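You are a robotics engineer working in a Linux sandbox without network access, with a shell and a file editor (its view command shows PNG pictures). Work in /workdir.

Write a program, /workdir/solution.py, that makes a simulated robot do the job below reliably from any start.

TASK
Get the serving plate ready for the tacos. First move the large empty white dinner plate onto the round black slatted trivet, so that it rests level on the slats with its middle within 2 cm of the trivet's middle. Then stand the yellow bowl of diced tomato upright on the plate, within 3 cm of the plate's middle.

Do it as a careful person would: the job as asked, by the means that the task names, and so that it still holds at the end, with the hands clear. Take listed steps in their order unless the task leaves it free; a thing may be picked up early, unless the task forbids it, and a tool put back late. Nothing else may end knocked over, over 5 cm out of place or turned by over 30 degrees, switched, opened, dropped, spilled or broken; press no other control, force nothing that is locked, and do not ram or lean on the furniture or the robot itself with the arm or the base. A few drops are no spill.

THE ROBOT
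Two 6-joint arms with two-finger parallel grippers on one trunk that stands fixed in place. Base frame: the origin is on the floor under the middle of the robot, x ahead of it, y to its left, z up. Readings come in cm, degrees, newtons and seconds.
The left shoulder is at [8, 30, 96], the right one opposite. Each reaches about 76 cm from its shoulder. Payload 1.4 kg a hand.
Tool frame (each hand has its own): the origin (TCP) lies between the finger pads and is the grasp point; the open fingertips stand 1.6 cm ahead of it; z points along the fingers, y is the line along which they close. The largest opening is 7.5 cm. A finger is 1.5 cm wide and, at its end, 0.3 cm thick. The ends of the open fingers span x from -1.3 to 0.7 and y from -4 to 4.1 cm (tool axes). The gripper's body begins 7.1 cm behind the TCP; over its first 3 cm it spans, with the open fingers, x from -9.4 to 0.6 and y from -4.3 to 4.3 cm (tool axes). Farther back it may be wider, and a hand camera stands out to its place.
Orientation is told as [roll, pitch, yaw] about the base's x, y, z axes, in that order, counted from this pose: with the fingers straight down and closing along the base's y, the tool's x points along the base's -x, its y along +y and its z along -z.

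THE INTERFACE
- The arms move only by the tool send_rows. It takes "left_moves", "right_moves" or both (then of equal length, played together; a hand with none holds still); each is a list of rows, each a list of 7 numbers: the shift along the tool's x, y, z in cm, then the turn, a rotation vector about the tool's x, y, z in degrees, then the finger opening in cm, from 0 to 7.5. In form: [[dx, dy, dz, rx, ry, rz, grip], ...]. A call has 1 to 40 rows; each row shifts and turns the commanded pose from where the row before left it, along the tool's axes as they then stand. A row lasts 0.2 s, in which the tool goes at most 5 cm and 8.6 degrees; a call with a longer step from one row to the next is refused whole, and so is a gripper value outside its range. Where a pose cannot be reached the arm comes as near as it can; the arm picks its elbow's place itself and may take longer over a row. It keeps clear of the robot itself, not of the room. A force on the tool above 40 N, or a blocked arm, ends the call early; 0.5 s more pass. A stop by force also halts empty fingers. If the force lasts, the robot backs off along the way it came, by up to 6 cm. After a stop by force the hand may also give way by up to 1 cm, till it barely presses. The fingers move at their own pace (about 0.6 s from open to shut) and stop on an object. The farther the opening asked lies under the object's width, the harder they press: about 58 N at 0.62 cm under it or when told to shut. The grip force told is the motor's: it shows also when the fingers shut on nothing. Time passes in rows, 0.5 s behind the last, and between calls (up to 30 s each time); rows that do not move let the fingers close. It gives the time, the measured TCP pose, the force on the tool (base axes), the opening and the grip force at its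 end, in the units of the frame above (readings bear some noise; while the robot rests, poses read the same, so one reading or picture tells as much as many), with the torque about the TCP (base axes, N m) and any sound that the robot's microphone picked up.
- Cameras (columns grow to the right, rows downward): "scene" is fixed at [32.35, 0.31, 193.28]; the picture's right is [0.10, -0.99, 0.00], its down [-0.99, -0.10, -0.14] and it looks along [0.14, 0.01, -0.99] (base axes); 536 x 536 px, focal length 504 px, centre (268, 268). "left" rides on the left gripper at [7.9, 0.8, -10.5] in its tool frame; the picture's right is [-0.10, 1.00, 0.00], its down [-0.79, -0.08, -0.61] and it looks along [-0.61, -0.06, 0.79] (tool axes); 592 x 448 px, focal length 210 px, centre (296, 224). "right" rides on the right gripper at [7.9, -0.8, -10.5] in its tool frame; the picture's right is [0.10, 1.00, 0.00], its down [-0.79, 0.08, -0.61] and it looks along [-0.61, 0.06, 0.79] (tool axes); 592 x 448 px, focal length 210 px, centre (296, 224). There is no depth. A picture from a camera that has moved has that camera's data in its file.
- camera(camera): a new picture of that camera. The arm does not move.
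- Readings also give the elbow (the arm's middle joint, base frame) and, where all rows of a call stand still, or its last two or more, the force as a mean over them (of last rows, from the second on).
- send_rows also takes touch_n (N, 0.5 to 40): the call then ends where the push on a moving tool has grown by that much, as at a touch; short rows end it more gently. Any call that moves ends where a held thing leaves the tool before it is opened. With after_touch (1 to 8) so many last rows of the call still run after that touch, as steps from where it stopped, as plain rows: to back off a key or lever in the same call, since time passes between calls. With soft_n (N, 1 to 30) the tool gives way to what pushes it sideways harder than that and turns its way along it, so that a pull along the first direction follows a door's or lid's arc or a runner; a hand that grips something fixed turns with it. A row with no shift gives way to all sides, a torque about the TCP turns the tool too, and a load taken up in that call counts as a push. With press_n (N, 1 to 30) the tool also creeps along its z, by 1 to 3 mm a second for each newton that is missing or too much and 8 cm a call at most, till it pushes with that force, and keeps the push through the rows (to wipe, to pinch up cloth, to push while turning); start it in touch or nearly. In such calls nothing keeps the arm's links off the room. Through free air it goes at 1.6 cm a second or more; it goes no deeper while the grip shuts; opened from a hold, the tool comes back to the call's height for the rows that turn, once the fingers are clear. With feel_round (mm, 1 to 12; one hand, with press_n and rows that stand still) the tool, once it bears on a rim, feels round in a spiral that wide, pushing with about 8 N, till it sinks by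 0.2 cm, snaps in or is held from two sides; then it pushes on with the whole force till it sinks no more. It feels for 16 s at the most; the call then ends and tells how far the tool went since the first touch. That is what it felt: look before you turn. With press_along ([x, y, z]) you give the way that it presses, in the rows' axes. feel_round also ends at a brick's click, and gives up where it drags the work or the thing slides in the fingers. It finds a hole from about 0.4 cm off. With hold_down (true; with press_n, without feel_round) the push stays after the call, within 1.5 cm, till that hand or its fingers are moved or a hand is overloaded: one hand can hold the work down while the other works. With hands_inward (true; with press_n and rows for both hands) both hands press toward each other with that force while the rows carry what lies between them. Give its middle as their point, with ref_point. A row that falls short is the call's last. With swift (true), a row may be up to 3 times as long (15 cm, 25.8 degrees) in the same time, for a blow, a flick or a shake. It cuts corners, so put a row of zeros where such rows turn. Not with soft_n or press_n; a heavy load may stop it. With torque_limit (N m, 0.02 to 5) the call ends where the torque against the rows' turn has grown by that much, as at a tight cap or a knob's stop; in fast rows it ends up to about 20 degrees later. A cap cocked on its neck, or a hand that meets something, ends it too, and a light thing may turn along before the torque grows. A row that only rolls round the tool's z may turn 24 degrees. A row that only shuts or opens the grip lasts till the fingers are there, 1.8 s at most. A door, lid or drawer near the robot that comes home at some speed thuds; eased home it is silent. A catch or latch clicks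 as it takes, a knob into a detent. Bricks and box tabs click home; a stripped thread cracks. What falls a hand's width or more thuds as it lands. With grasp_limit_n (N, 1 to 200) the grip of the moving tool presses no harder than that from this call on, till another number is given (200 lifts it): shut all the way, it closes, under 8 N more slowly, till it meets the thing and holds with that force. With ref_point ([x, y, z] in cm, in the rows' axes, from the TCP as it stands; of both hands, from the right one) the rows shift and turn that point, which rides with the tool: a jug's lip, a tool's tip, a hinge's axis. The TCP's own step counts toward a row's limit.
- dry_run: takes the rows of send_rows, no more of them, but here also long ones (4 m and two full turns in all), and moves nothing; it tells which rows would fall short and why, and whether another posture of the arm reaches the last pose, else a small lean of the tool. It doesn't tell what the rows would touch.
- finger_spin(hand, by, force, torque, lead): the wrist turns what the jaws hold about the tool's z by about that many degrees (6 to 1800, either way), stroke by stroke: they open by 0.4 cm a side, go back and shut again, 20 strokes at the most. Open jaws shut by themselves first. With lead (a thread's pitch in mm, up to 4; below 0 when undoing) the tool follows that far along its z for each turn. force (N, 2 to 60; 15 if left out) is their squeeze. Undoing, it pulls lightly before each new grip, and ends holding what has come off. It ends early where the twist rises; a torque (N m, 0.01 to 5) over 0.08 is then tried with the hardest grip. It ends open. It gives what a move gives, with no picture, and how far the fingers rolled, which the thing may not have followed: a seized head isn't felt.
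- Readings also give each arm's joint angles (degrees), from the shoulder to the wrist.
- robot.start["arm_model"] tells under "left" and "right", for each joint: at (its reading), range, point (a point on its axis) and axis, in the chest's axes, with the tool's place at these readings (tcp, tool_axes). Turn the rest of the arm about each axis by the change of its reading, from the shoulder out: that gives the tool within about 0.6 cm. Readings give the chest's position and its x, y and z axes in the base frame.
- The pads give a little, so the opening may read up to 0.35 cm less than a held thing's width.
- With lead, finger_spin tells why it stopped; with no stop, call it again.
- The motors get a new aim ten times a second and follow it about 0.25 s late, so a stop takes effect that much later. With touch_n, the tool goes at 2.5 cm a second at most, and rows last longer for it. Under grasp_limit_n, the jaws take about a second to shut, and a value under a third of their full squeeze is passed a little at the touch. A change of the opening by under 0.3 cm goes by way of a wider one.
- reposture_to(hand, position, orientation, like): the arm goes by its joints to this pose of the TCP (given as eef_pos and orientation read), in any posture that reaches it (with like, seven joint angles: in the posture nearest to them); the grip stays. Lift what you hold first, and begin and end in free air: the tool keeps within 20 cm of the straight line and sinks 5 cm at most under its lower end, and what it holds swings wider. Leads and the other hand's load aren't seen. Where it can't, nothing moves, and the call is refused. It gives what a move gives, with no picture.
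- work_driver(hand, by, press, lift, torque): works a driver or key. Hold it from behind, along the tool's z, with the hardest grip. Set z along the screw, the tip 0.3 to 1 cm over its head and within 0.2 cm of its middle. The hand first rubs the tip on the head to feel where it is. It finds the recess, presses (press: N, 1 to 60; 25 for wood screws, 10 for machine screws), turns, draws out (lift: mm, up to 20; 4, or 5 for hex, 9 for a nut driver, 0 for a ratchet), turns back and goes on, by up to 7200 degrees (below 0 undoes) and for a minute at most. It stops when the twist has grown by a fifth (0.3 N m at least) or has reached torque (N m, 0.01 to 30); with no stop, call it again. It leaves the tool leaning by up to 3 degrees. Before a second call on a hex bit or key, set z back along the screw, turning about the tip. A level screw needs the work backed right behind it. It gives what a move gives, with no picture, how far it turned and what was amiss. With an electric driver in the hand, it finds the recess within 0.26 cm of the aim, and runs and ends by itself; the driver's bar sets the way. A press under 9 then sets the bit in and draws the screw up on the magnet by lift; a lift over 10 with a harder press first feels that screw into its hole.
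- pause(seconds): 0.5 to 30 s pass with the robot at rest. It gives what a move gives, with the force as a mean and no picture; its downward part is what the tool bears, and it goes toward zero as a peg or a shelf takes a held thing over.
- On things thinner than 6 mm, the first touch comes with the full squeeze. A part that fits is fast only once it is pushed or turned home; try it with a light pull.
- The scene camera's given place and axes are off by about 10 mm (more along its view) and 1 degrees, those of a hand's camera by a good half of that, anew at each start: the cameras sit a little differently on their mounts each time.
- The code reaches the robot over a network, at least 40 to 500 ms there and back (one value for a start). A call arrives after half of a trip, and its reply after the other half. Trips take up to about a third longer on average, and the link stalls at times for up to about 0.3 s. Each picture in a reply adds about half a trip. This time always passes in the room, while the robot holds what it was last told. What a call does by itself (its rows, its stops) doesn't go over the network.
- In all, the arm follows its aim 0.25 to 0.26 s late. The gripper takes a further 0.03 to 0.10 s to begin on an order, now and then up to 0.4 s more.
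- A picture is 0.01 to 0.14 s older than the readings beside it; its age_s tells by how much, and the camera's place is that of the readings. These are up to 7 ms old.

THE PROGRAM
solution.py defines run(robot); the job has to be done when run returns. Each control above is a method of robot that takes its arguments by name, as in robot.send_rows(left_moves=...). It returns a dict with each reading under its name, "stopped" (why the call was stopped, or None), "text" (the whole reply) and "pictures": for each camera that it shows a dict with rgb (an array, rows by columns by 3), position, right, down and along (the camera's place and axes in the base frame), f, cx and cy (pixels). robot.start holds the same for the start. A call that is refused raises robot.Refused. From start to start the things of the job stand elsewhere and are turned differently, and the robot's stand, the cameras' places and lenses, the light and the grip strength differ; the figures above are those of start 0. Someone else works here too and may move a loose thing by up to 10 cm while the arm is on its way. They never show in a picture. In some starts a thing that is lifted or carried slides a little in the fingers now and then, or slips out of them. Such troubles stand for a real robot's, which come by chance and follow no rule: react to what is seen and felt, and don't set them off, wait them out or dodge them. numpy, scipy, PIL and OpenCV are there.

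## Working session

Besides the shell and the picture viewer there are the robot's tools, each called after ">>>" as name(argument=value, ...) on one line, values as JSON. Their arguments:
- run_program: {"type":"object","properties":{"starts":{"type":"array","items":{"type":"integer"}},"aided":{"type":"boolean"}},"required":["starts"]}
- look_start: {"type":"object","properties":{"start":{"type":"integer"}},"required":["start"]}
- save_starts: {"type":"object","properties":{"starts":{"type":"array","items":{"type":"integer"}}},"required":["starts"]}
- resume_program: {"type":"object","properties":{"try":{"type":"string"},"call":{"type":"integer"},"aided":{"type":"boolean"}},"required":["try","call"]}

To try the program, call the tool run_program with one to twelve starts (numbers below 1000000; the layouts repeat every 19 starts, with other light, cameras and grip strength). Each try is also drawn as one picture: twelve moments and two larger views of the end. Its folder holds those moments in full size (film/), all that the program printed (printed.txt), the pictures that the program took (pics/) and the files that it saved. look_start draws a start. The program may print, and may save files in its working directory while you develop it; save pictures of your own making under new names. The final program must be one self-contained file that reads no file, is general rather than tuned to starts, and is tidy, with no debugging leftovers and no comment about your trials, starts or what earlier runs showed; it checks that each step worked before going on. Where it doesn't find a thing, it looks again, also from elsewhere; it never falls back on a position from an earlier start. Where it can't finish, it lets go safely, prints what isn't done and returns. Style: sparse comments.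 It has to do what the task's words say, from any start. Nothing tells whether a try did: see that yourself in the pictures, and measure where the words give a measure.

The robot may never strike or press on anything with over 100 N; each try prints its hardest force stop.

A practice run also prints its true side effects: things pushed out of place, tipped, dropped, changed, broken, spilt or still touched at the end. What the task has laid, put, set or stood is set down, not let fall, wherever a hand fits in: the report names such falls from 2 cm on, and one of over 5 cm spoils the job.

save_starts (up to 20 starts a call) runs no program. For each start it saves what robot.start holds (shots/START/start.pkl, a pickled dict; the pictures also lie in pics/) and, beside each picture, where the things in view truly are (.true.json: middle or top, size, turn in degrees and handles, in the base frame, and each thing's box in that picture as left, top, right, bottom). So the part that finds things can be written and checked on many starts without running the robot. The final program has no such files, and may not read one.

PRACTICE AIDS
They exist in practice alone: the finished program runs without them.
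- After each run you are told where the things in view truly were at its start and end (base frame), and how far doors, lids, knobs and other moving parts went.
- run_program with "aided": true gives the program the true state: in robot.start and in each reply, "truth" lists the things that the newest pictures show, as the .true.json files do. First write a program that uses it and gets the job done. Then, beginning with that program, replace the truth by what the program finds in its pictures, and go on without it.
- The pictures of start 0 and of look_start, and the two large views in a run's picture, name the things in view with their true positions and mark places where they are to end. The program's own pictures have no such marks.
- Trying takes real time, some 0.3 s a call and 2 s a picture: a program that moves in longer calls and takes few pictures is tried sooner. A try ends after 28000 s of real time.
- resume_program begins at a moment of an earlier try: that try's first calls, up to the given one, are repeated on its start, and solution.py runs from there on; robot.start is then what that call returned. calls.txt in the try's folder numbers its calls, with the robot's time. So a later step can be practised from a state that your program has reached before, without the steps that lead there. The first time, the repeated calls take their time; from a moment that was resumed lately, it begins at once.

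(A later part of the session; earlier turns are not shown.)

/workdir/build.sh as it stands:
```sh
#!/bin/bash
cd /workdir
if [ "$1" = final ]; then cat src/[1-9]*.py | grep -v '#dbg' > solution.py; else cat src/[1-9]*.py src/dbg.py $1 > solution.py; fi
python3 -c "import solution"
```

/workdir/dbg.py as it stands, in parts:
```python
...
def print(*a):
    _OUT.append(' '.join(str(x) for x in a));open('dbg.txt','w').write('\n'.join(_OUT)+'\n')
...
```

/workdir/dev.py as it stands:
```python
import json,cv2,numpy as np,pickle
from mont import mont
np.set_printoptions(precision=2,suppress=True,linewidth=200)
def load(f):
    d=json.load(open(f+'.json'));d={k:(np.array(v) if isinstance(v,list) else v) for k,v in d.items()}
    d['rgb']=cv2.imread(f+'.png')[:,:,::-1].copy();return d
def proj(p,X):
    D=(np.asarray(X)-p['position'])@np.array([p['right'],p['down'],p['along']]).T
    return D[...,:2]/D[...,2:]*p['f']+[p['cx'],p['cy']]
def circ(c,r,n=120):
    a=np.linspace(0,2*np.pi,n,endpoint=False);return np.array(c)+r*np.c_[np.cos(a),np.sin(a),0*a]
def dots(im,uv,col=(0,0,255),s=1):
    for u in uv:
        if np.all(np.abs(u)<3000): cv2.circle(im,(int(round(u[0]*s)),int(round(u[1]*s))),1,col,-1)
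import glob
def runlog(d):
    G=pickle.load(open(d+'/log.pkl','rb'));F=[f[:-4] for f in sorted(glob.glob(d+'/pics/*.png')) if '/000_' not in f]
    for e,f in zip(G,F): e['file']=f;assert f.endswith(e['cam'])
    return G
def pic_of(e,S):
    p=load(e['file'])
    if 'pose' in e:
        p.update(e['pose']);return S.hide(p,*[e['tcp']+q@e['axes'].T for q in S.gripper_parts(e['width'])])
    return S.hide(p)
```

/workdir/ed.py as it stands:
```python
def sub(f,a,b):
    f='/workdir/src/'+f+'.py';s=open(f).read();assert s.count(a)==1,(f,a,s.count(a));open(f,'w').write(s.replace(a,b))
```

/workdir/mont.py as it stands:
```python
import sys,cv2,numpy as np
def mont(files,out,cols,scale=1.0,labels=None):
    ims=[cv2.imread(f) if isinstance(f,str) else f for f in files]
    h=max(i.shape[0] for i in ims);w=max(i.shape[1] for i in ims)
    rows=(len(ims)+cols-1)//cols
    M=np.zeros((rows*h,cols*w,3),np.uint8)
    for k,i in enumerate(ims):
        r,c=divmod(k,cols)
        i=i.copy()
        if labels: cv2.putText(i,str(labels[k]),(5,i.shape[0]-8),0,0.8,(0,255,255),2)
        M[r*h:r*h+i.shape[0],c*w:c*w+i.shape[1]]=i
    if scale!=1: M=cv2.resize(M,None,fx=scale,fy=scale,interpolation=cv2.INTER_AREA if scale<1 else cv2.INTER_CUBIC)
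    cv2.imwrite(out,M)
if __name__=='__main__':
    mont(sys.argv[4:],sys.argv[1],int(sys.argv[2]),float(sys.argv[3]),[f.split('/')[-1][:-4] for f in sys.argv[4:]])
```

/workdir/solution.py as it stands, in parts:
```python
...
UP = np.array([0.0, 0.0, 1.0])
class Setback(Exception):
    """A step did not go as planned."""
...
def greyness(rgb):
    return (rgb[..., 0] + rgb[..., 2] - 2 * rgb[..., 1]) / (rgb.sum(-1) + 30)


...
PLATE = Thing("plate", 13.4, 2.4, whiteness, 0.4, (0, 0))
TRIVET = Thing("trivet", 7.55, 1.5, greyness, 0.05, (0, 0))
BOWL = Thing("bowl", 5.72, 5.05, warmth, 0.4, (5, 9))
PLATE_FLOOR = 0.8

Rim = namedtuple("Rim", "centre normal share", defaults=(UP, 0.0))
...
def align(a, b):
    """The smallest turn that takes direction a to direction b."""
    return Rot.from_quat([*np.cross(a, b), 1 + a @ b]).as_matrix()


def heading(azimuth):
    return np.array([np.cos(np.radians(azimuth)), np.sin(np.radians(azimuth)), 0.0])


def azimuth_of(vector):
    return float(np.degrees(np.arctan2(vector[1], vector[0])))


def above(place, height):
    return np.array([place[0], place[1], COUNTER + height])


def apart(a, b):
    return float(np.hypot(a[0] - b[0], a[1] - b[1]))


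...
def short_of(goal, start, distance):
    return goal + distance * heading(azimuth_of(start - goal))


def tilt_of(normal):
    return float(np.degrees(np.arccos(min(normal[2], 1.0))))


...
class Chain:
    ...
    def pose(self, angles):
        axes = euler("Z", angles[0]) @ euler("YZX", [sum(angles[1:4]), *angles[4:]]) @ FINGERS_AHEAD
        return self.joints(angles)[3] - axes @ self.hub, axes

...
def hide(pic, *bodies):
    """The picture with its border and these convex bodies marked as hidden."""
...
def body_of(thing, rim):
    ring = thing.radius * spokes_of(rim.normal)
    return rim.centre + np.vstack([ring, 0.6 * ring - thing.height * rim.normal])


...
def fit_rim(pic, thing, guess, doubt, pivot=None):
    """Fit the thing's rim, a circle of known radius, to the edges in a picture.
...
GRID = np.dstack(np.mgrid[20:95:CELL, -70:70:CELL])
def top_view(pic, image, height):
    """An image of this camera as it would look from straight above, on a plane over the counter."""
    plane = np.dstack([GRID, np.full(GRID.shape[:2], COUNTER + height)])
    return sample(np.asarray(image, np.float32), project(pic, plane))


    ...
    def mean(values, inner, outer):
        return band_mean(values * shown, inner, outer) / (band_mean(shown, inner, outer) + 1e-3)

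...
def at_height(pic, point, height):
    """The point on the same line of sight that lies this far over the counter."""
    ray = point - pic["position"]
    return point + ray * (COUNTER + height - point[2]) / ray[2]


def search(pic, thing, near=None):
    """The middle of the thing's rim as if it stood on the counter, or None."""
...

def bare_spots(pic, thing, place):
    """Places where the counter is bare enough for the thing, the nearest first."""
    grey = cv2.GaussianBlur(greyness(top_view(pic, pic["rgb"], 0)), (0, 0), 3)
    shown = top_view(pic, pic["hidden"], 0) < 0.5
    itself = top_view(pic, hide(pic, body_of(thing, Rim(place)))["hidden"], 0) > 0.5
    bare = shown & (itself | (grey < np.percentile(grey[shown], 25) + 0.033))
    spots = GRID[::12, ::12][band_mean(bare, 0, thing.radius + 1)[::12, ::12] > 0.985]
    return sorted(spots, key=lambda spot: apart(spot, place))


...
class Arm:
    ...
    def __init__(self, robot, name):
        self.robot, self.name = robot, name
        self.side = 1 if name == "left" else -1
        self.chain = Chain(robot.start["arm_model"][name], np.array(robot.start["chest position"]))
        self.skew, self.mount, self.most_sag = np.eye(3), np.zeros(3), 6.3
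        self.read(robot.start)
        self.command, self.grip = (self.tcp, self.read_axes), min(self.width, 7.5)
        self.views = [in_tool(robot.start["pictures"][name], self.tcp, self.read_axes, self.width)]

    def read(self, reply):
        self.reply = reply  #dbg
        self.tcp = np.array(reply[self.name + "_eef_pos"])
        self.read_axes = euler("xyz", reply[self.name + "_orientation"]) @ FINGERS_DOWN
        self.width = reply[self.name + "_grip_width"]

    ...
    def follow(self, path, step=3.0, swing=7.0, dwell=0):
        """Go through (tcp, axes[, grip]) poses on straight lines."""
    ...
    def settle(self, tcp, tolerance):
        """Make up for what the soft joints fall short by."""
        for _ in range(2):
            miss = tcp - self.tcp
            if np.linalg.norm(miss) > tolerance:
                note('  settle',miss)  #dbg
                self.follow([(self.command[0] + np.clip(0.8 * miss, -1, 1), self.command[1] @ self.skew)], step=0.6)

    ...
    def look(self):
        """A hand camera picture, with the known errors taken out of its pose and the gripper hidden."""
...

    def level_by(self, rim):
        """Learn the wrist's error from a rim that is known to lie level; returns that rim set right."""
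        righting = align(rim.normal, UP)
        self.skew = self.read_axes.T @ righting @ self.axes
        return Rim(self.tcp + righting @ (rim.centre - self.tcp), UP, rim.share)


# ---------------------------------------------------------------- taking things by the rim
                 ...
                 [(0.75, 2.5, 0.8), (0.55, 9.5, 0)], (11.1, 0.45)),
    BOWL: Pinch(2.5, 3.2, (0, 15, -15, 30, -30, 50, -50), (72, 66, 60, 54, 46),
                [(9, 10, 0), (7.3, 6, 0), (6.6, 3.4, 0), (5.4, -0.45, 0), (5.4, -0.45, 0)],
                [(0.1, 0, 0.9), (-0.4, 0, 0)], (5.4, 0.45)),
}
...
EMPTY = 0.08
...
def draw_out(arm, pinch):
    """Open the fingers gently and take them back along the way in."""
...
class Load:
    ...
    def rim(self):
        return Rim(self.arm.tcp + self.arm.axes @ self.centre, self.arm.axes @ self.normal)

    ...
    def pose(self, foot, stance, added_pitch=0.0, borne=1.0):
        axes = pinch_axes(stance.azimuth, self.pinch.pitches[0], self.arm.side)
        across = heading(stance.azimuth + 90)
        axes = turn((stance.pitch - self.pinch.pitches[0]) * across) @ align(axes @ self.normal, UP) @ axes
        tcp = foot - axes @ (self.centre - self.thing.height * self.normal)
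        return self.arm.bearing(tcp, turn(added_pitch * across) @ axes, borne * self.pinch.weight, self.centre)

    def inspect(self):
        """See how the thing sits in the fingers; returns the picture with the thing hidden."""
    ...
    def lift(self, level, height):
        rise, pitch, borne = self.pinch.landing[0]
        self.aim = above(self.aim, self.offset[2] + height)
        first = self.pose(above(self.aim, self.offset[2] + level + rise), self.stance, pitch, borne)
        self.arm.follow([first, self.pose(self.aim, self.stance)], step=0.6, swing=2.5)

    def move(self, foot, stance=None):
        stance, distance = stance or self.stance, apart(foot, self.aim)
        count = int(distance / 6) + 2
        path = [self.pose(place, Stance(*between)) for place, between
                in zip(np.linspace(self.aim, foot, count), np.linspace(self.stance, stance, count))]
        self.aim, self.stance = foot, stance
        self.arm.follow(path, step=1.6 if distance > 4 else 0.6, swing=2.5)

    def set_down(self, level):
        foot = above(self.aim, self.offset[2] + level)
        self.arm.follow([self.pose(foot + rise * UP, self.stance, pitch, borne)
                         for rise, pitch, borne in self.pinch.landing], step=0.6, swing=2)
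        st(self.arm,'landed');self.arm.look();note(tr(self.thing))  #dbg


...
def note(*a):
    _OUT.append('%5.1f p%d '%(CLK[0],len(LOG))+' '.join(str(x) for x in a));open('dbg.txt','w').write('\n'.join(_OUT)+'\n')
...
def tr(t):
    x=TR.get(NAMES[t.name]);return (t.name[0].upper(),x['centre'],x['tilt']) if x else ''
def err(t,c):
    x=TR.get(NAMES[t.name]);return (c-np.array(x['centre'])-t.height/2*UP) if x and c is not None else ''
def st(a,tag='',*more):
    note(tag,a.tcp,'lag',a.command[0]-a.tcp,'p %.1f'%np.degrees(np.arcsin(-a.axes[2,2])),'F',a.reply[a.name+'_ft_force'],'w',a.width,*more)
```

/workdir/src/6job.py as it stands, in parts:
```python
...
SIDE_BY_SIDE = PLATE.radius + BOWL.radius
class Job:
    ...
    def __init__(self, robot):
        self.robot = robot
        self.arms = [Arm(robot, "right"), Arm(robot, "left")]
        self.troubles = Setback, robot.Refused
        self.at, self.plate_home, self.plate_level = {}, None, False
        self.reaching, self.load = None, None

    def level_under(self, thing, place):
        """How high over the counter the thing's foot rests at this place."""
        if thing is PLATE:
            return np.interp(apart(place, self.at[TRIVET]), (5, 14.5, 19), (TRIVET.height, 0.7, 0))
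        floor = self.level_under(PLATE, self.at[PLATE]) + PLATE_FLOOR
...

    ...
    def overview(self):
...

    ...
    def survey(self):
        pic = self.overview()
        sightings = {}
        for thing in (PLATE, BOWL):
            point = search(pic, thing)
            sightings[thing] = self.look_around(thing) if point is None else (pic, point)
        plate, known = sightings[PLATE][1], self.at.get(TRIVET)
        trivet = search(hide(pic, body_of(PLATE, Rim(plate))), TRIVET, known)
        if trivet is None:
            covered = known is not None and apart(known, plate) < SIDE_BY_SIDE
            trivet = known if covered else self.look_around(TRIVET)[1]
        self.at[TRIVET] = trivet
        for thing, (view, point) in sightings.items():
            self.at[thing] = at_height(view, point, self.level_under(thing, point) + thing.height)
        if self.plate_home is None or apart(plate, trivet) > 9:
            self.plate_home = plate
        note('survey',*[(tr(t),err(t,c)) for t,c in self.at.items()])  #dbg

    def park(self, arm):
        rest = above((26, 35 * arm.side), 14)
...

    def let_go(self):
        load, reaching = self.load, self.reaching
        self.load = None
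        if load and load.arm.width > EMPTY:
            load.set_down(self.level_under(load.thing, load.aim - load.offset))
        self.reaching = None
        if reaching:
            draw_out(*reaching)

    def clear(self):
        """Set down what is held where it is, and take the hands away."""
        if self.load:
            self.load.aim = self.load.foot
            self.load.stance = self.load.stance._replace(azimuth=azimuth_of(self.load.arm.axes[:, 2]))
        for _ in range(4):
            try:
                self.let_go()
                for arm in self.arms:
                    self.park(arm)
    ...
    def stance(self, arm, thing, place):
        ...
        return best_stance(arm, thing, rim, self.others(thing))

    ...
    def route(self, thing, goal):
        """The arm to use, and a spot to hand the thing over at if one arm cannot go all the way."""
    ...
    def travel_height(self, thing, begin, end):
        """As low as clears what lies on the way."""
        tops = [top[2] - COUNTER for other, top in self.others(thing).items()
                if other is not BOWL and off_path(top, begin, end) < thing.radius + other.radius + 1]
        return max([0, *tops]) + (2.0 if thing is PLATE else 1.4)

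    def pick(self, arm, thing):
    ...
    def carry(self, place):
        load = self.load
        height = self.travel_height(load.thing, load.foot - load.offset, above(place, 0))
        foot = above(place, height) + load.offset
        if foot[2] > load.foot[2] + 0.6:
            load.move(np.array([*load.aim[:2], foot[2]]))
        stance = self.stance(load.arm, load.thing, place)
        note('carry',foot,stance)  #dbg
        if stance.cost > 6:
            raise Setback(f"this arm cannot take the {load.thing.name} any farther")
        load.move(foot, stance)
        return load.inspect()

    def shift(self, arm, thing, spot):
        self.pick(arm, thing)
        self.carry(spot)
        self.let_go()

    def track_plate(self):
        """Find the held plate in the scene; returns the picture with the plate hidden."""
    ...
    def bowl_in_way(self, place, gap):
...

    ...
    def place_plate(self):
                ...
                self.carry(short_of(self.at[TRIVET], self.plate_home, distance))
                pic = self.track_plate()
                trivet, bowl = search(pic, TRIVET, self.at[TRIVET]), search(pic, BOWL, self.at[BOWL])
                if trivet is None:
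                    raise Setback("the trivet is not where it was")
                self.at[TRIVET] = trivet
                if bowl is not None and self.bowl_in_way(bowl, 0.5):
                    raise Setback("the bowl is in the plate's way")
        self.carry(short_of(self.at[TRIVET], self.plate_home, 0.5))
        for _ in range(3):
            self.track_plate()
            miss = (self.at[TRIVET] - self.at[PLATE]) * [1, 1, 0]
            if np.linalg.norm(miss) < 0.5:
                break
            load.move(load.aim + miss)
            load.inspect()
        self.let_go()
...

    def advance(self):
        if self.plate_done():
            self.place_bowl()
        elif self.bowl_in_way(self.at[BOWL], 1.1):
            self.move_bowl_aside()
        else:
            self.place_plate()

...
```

View /workdir/runs/013_start16/film.png

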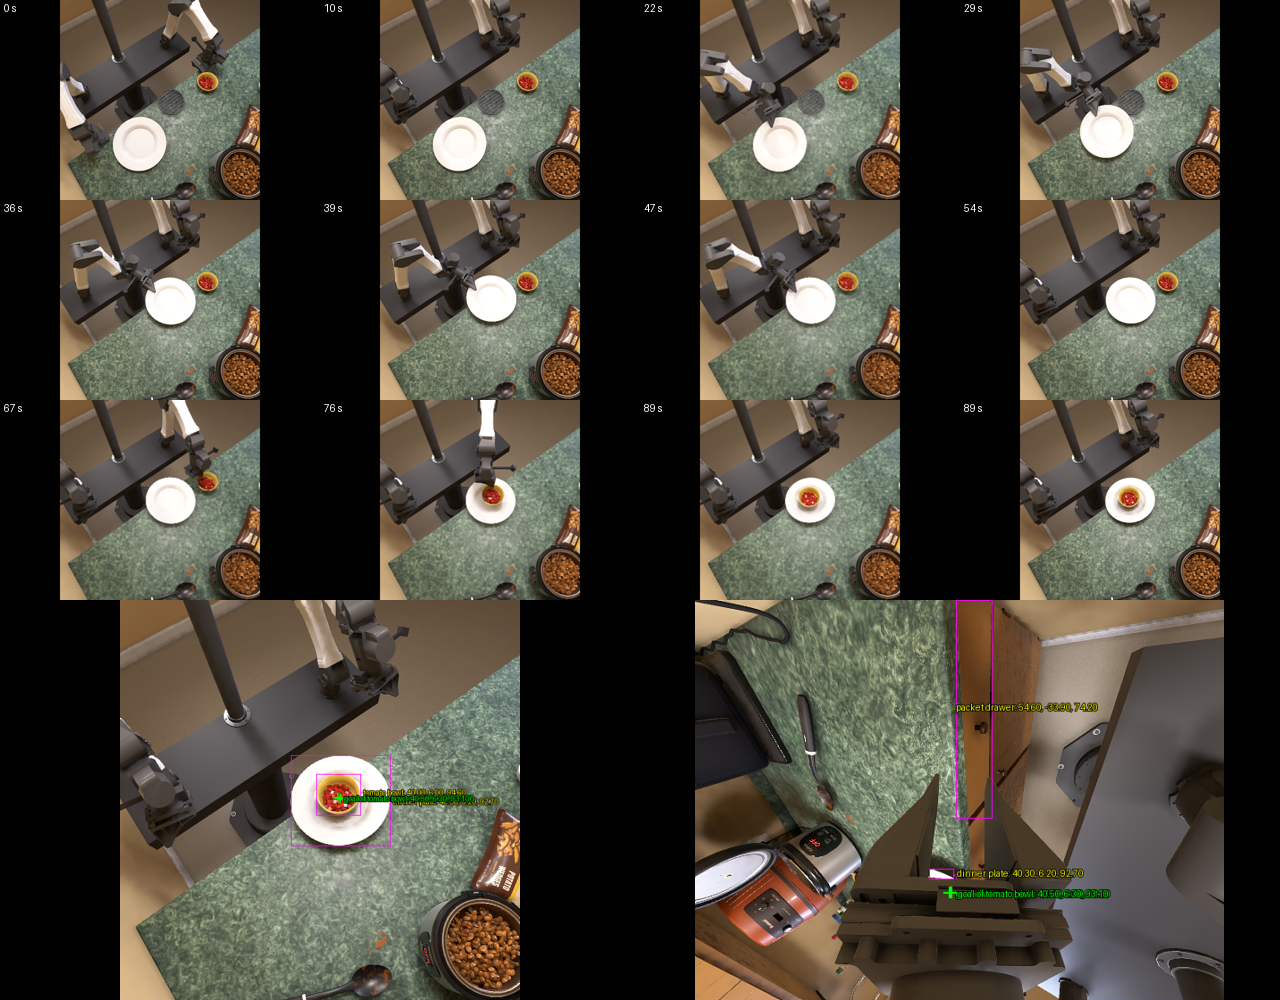

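```bash
cd /workdir && python3 - <<'EOF'
from dev import *
G=runlog('runs/013_start4');H=runlog('runs/013_start16')
for e in G[22:26]: print(e['file'],[(n[:6],e['truth'][n]['centre'],e['truth'][n]['tilt']) for n in('dinner plate','tomato bowl','trivet')])
for e in H[19:]: print(e['file'],[(n[:6],e['truth'][n]['centre'],e['truth'][n]['tilt']) for n in('dinner plate','tomato bowl','trivet')])
mont([e['file']+'.png' for e in G[22:25]]+[H[i]['file']+'.png' for i in (0,4,30)],'a.png',3,.9)
EOF
sed -n 48,60p runs/013_start4/calls.txt; ls runs/013_start4/film
```

```text
runs/013_start4/pics/056_left [('dinner', [43.9, -0.4, 92.8], 0), ('tomato', [49.5, 20.8, 93.8], 0), ('trivet', [43.2, -1.5, 90.8], 0)]
runs/013_start4/pics/057_scene [('dinner', [43.9, -0.4, 92.8], 0), ('tomato', [49.5, 20.8, 93.8], 0), ('trivet', [43.2, -1.5, 90.8], 0)]
runs/013_start4/pics/061_left [('dinner', [38.8, -14.9, 92.1], 6), ('tomato', [44.9, 2.2, 95.6], 15), ('trivet', [43.2, -1.5, 90.8], 0)]
runs/013_start4/pics/063_left [('dinner', [38.6, -15.5, 92.0], 6), ('tomato', [41.5, -3.4, 97.4], 8), ('trivet', [43.2, -1.5, 90.8], 0)]
runs/013_start16/pics/048_scene [('dinner', [40.6, 6.4, 92.8], 0), ('tomato', [44.9, 29.5, 92.6], 0), ('trivet', [41.0, 6.6, 90.8], 0)]
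runs/013_start16/pics/050_left [('dinner', [40.6, 6.4, 92.8], 0), ('tomato', [44.9, 29.5, 92.6], 0), ('trivet', [41.0, 6.6, 90.8], 0)]
runs/013_start16/pics/052_left [('dinner', [40.6, 6.4, 92.8], 0), ('tomato', [44.9, 29.5, 92.6], 0), ('trivet', [41.0, 6.6, 90.8], 0)]
runs/013_start16/pics/055_left [('dinner', [40.6, 6.4, 92.8], 0), ('tomato', [44.9, 29.5, 92.6], 0), ('trivet', [41.0, 6.6, 90.8], 0)]
runs/013_start16/pics/057_left [('dinner', [40.6, 6.4, 92.8], 0), ('tomato', [44.9, 29.5, 92.6], 0), ('trivet', [41.0, 6.6, 90.8], 0)]
runs/013_start16/pics/061_left [('dinner', [40.6, 6.4, 92.8], 0), ('tomato', [45.0, 29.0, 93.4], 3), ('trivet', [41.0, 6.6, 90.8], 0)]
runs/013_start16/pics/063_left [('dinner', [40.6, 6.4, 92.8], 0), ('tomato', [44.9, 27.9, 93.9], 1), ('trivet', [41.0, 6.6, 90.8], 0)]
runs/013_start16/pics/064_scene [('dinner', [40.6, 6.4, 92.8], 0), ('tomato', [44.9, 27.9, 93.9], 1), ('trivet', [41.0, 6.6, 90.8], 0)]
runs/013_start16/pics/068_left [('dinner', [40.6, 6.4, 92.8], 0), ('tomato', [40.7, 7.3, 97.4], 1), ('trivet', [41.0, 6.6, 90.8], 0)]
runs/013_start16/pics/070_left [('dinner', [40.6, 6.4, 92.8], 0), ('tomato', [40.7, 6.2, 97.2], 1), ('trivet', [41.0, 6.6, 90.8], 0)]
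runs/013_start16/pics/072_left [('dinner', [40.6, 6.4, 92.8], 0), ('tomato', [40.6, 6.2, 96.4], 1), ('trivet', [41.0, 6.6, 90.8], 0)]
runs/013_start16/pics/075_left [('dinner', [40.6, 6.4, 92.8], 0), ('tomato', [40.5, 6.3, 94.8], 1), ('trivet', [41.0, 6.6, 90.8], 0)]
runs/013_start16/pics/080_scene [('dinner', [40.3, 6.2, 92.7], 8), ('tomato', [40.0, 6.0, 94.6], 8), ('trivet', [41.0, 6.6, 90.8], 0)]
48 62.0 s camera
49 62.2 s camera
50 64.7 s send_rows
51 68.7 s send_rows
52 68.8 s camera
53 73.1 s send_rows
54 73.1 s camera
55 74.6 s send_rows
56 74.7 s camera
57 76.6 s send_rows
58 76.7 s camera
59 78.7 s send_rows
60 80.7 s send_rows
00_0s.png
01_20s.png
02_33s.png
03_47s.png
04_69s.png
05_84s.png
06_111s.png
07_136s.png
08_154s.png
09_176s.png
10_200s.png
11_226s.png
```

View /workdir/a.png

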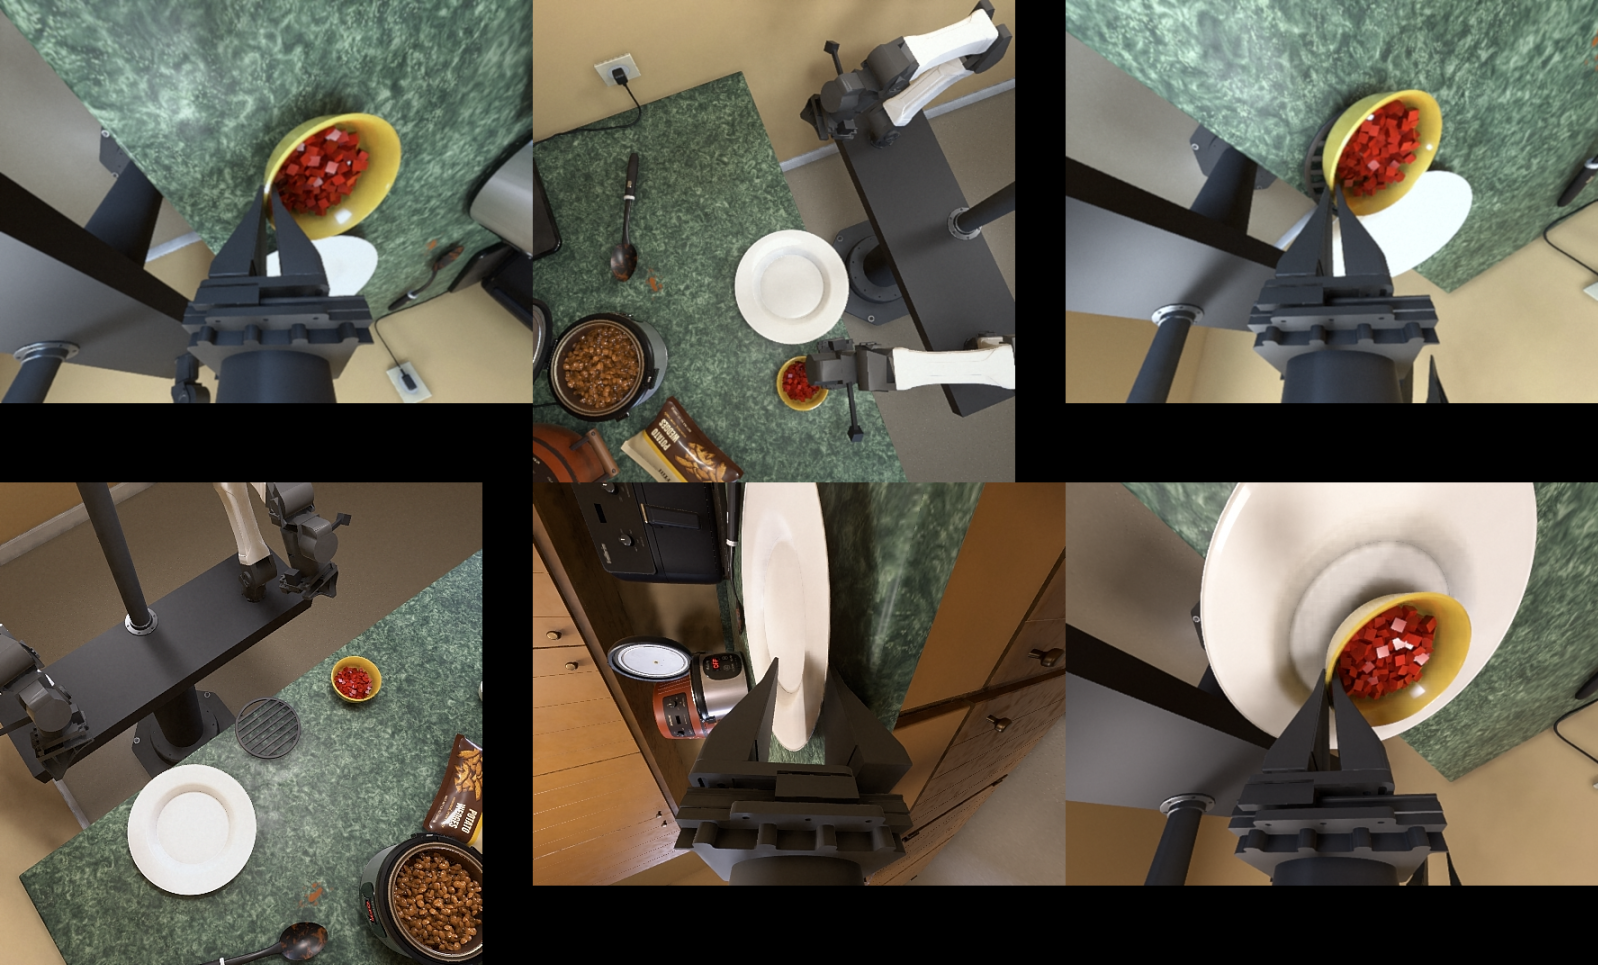

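```bash
cd /workdir && python3 - <<'EOF'
from ed import sub
sub('5grasp','''(72, 66, 60, 54, 46),
                [(9, 10, 0), (7.3, 6, 0), (6.6, 3.4, 0), (5.4, -0.45, 0), (5.4, -0.45, 0)],
                [(0.1, 0, 0.9), (-0.4, 0, 0)], (5.4, 0.45)),''','''(71, 66, 60, 54, 46),
                [(9, 10, 0), (7.3, 6, 0), (6.6, 3.2, 0), (5.25, -0.95, 0), (5.25, -0.95, 0)],
                [(0.1, 0, 0.9), (-0.4, 0, 0)], (5.25, 0.85)),''')
sub('1head','PLATE_FLOOR = 0.8','PLATE_FLOOR = 0.65')
sub('5grasp','''        foot = above(self.aim, self.offset[2] + level)
        self.arm.follow([self.pose(foot + rise * UP, self.stance, pitch, borne)
                         for rise, pitch, borne in self.pinch.landing], step=0.6, swing=2)
        st(self.arm,'landed');self.arm.look();note(tr(self.thing))  #dbg
''','''        """Lower it until the arm no longer sags under it."""
        foot = above(self.aim, self.offset[2] + level)
        path = [self.pose(foot + rise * UP, self.stance, pitch, borne) for rise, pitch, borne in self.pinch.landing]
        for _ in range(4):
            self.arm.follow(path, step=0.6, swing=2)
            st(self.arm,'landed')  #dbg
            tcp, axes = path[-1]
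            if tcp[2] - self.arm.tcp[2] < 0.2 * self.pinch.weight:
                return
            path = [(tcp - UP, axes)]
''')
sub('4hand','''    def level_by(self, rim):
        """Learn the wrist's error from a rim that is known to lie level; returns that rim set right."""
        righting = align(rim.normal, UP)
        self.skew = self.read_axes.T @ righting @ self.axes
''','''    def level_by(self, rim):
        """Learn the wrist's error from a rim that should lie level; returns that rim set right."""
        if tilt_of(rim.normal) > self.most_skew:
            return rim
        righting = align(rim.normal, UP)
        self.skew, self.most_skew = self.read_axes.T @ righting @ self.axes, 5
''')
sub('4hand','''        self.skew, self.mount, self.most_sag = np.eye(3), np.zeros(3), 6.3
''','''        self.skew, self.mount = np.eye(3), np.zeros(3)
        self.most_skew, self.most_sag = 10, 6.3
''')
sub('3vis','''def bare_spots(pic, thing, place):
    """Places where the counter is bare enough for the thing, the nearest first."""
    grey = cv2.GaussianBlur(greyness(top_view(pic, pic["rgb"], 0)), (0, 0), 3)
    shown = top_view(pic, pic["hidden"], 0) < 0.5
    itself = top_view(pic, hide(pic, body_of(thing, Rim(place)))["hidden"], 0) > 0.5
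    bare = shown & (itself | (grey < np.percentile(grey[shown], 25) + 0.033))
''','''def bare_counter(pic):
    grey = cv2.GaussianBlur(greyness(top_view(pic, pic["rgb"], 0)), (0, 0), 3)
    shown = top_view(pic, pic["hidden"], 0) < 0.5
    return shown & (grey < np.percentile(grey[shown], 25) + 0.033)


def at_counter_edge(pic, trivet):
    before = np.all(np.abs(GRID - trivet[:2] + [TRIVET.radius + 1.4, 0]) < [0.5, 4], axis=-1)
    note('edge %.2f'%np.mean(bare_counter(pic)[before]))  #dbg
    return np.sum(bare_counter(pic)[before]) < 0.3 * np.sum(before)


def bare_spots(pic, thing, place):
    """Places where the counter has room for the thing, the nearest first."""
    itself = hide(pic, body_of(thing, Rim(place)))["hidden"] - pic["hidden"]
    bare = bare_counter(pic) | (top_view(pic, itself, 0) > 0.5)
''')
sub('6job','''        self.at, self.plate_home, self.plate_level = {}, None, False
''','''        self.at, self.plate_home = {}, None
        self.plate_level, self.tippy = False, False
''')
sub('6job','''            self.plate_home = plate
''','''            self.plate_home = plate
        if apart(plate, trivet) > SIDE_BY_SIDE:
            self.tippy |= at_counter_edge(pic, trivet)
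''')
s=open('src/6job.py').read()
a=s.index('        self.carry(short_of(self.at[TRIVET], self.plate_home, 0.5))');b=s.index('    def advance')
s=s[:a]+'''        goal = self.at[TRIVET] + 0.6 * self.tippy * heading(0)
        self.carry(short_of(goal, self.plate_home, 0.3))
        self.track_plate()
        load.move(above(goal, TRIVET.height + 1.6) + load.offset)
        load.inspect()
        for left in (2, 1, 0):
            load.set_down(TRIVET.height)
            self.at[PLATE] = self.find_plate(hide(self.overview()), goal)
            miss = (goal - self.at[PLATE]) * [1, 1, 0]
            note('landing miss',miss,tr(PLATE),tr(TRIVET))  #dbg
            if np.linalg.norm(miss) < 0.8 or not left:
                break
            load.lift(TRIVET.height, TRIVET.height + 1.8)
            load.inspect()
            load.move(load.aim + miss)
        self.release()
        self.check_level(arm, load.offset)

    def find_plate(self, pic, near):
        point = search(pic, PLATE, near)
        if point is None:
            raise Setback("the plate is not where it was")
        return at_height(pic, point, self.level_under(PLATE, point) + PLATE.height)

    def check_level(self, arm, offset, *bodies):
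        seen = fit_rim(hide(arm.look(), *bodies), PLATE, Rim(self.at[PLATE] + offset), (1.5, 1, 4))
        st(arm,'after','share %.2f'%seen.share,seen.centre-self.at[PLATE]-offset,'tilt %.1f'%tilt_of(seen.normal),tr(PLATE),tr(TRIVET),tr(BOWL))  #dbg
        if seen.share > 0.25:
            self.plate_level = tilt_of(seen.normal) < 4.5
            self.tippy |= not self.plate_level

    def place_bowl(self):
        plate = self.at[PLATE]
        arm, relay = self.route(BOWL, plate)
        if relay is not None:
            return self.shift(arm, BOWL, relay)
        self.pick(arm, BOWL)
        load = self.load
        if apart(self.at[BOWL], plate) > SIDE_BY_SIDE + 4:
            self.carry(short_of(plate, self.at[BOWL], SIDE_BY_SIDE + 2.5))
        if apart(self.find_plate(self.overview(), plate), plate) > 1.5:
            raise Setback("the plate is not where it was")
        goal = plate + 1.2 * self.tippy * heading(0)
        pic = self.carry(goal)
        for height in (1.8, 1.0):
            seen = fit_rim(pic, PLATE, Rim(plate + load.offset), (1.5, 0.7, 2), arm.tcp)
            note('plate share %.2f'%seen.share,seen.centre-plate-load.offset,np.degrees(seen.normal[:2]),err(PLATE,seen.centre),err(BOWL,load.rim.centre))  #dbg
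            if seen.share > 0.25 and np.linalg.norm(seen.centre - plate - load.offset) < 3.5:
                load.offset = seen.centre - plate
            else:
                plate = goal = self.at[PLATE] = self.find_plate(self.overview(), None)
                self.carry(goal)
            load.move(above(goal, self.level_under(BOWL, goal) + height) + load.offset)
            pic = load.inspect()
        load.set_down(self.level_under(BOWL, goal))
        stood = body_of(BOWL, load.rim)
        self.release()
        self.check_level(arm, load.offset, stood)

    def plate_done(self):
        tolerance = 1.75 if self.bowl_in_way(self.at[BOWL], 0) else 1.5
        return self.plate_level and apart(self.at[PLATE], self.at[TRIVET]) < tolerance

    def bowl_done(self):
        return self.plate_done() and apart(self.at[BOWL], self.at[PLATE]) < 2.4

'''+s[b:]
s=s.replace("hide(self.overview()), goal","self.overview(), goal")
open('src/6job.py','w').write(s)
sub('6job','''    def let_go(self):
        load, reaching = self.load, self.reaching
        self.load = None
        if load and load.arm.width > EMPTY:
            load.set_down(self.level_under(load.thing, load.aim - load.offset))
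        self.reaching = None
        if reaching:
            draw_out(*reaching)

    def clear(self):
        """Set down what is held where it is, and take the hands away."""
        if self.load:
            self.load.aim = self.load.foot
            self.load.stance = self.load.stance._replace(azimuth=azimuth_of(self.load.arm.axes[:, 2]))
        for _ in range(4):
            try:
                self.let_go()
''','''    def release(self):
        reaching, self.reaching, self.load = self.reaching, None, None
        if reaching:
            draw_out(*reaching)

    def clear(self):
        """Set down what is held where it is, and take the hands away."""
        for _ in range(4):
            try:
                load, self.load = self.load, None
                if load and load.arm.width > EMPTY:
                    load.aim, load.stance = load.foot, load.stance._replace(azimuth=azimuth_of(load.arm.axes[:, 2]))
                    load.set_down(self.level_under(load.thing, load.aim - load.offset))
                self.release()
''')
sub('6job','''        self.carry(spot)
        self.let_go()
''','''        self.carry(spot)
        self.load.set_down(0)
        self.release()
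''')
sub('6job','''        return max([0, *tops]) + (2.0 if thing is PLATE else 1.4)
''','''        return max([0, *tops]) + 2
''')
sub('6job','''        if foot[2] > load.foot[2] + 0.6:
            load.move(np.array([*load.aim[:2], foot[2]]))
''','''        for _ in range(2):
            if foot[2] > load.foot[2] + 0.7:
                load.move(np.array([*load.aim[:2], foot[2]]))
                load.inspect()
''')
sub('6job','''                self.at[TRIVET] = trivet
                if bowl''','''                if apart(trivet, self.at[TRIVET]) > 1.5:
                    self.tippy |= at_counter_edge(pic, trivet)
                self.at[TRIVET] = trivet
                if bowl''')
EOF
./build.sh; cat > u5.py <<'EOF'
from dev import *
import solution as S
from solution import *
N=[];S.note=lambda *a:N.append(a[-1])
o={}
for s in range(57):
    p=hide(load(f'shots/{s}/pics/000_scene'));T={x['name']:np.array(x['centre'][:2]) for x in json.load(open(f'shots/{s}/pics/000_scene.true.json'))['things']}
    at_counter_edge(p,search(p,TRIVET));o.setdefault((round(T['trivet'][0]-[v for k,v in T.items() if 'drawer' in k][0][0]+20,1),s%19),[]).append(N[-1])
for k in sorted(o):print(*k,o[k])
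EOF
python3 u5.py
```

```text
6.4 16 ['edge 0.00', 'edge 0.00', 'edge 0.00']
7.9 2 ['edge 0.00', 'edge 0.00', 'edge 0.00']
7.9 11 ['edge 0.00', 'edge 0.00', 'edge 0.00']
8.3 12 ['edge 0.00', 'edge 0.00', 'edge 0.00']
8.6 4 ['edge 0.00', 'edge 0.00', 'edge 0.00']
9.7 0 ['edge 0.03', 'edge 0.17', 'edge 0.12']
10.2 9 ['edge 0.03', 'edge 0.00', 'edge 0.00']
10.3 1 ['edge 0.17', 'edge 0.28', 'edge 0.86']
10.5 13 ['edge 1.00', 'edge 0.99', 'edge 0.70']
10.6 5 ['edge 0.62', 'edge 0.45', 'edge 0.96']
11.6 18 ['edge 1.00', 'edge 0.01', 'edge 0.27']
14.5 14 ['edge 0.47', 'edge 1.00', 'edge 1.00']
14.7 8 ['edge 0.00', 'edge 1.00', 'edge 0.21']
14.9 17 ['edge 0.12', 'edge 0.72', 'edge 0.88']
15.5 3 ['edge 1.00', 'edge 0.95', 'edge 1.00']
15.9 6 ['edge 0.04', 'edge 0.94', 'edge 0.00']
16.6 10 ['edge 1.00', 'edge 1.00', 'edge 1.00']
18.2 7 ['edge 1.00', 'edge 0.69', 'edge 0.00']
20.3 15 ['edge 0.71', 'edge 1.00', 'edge 1.00']
```

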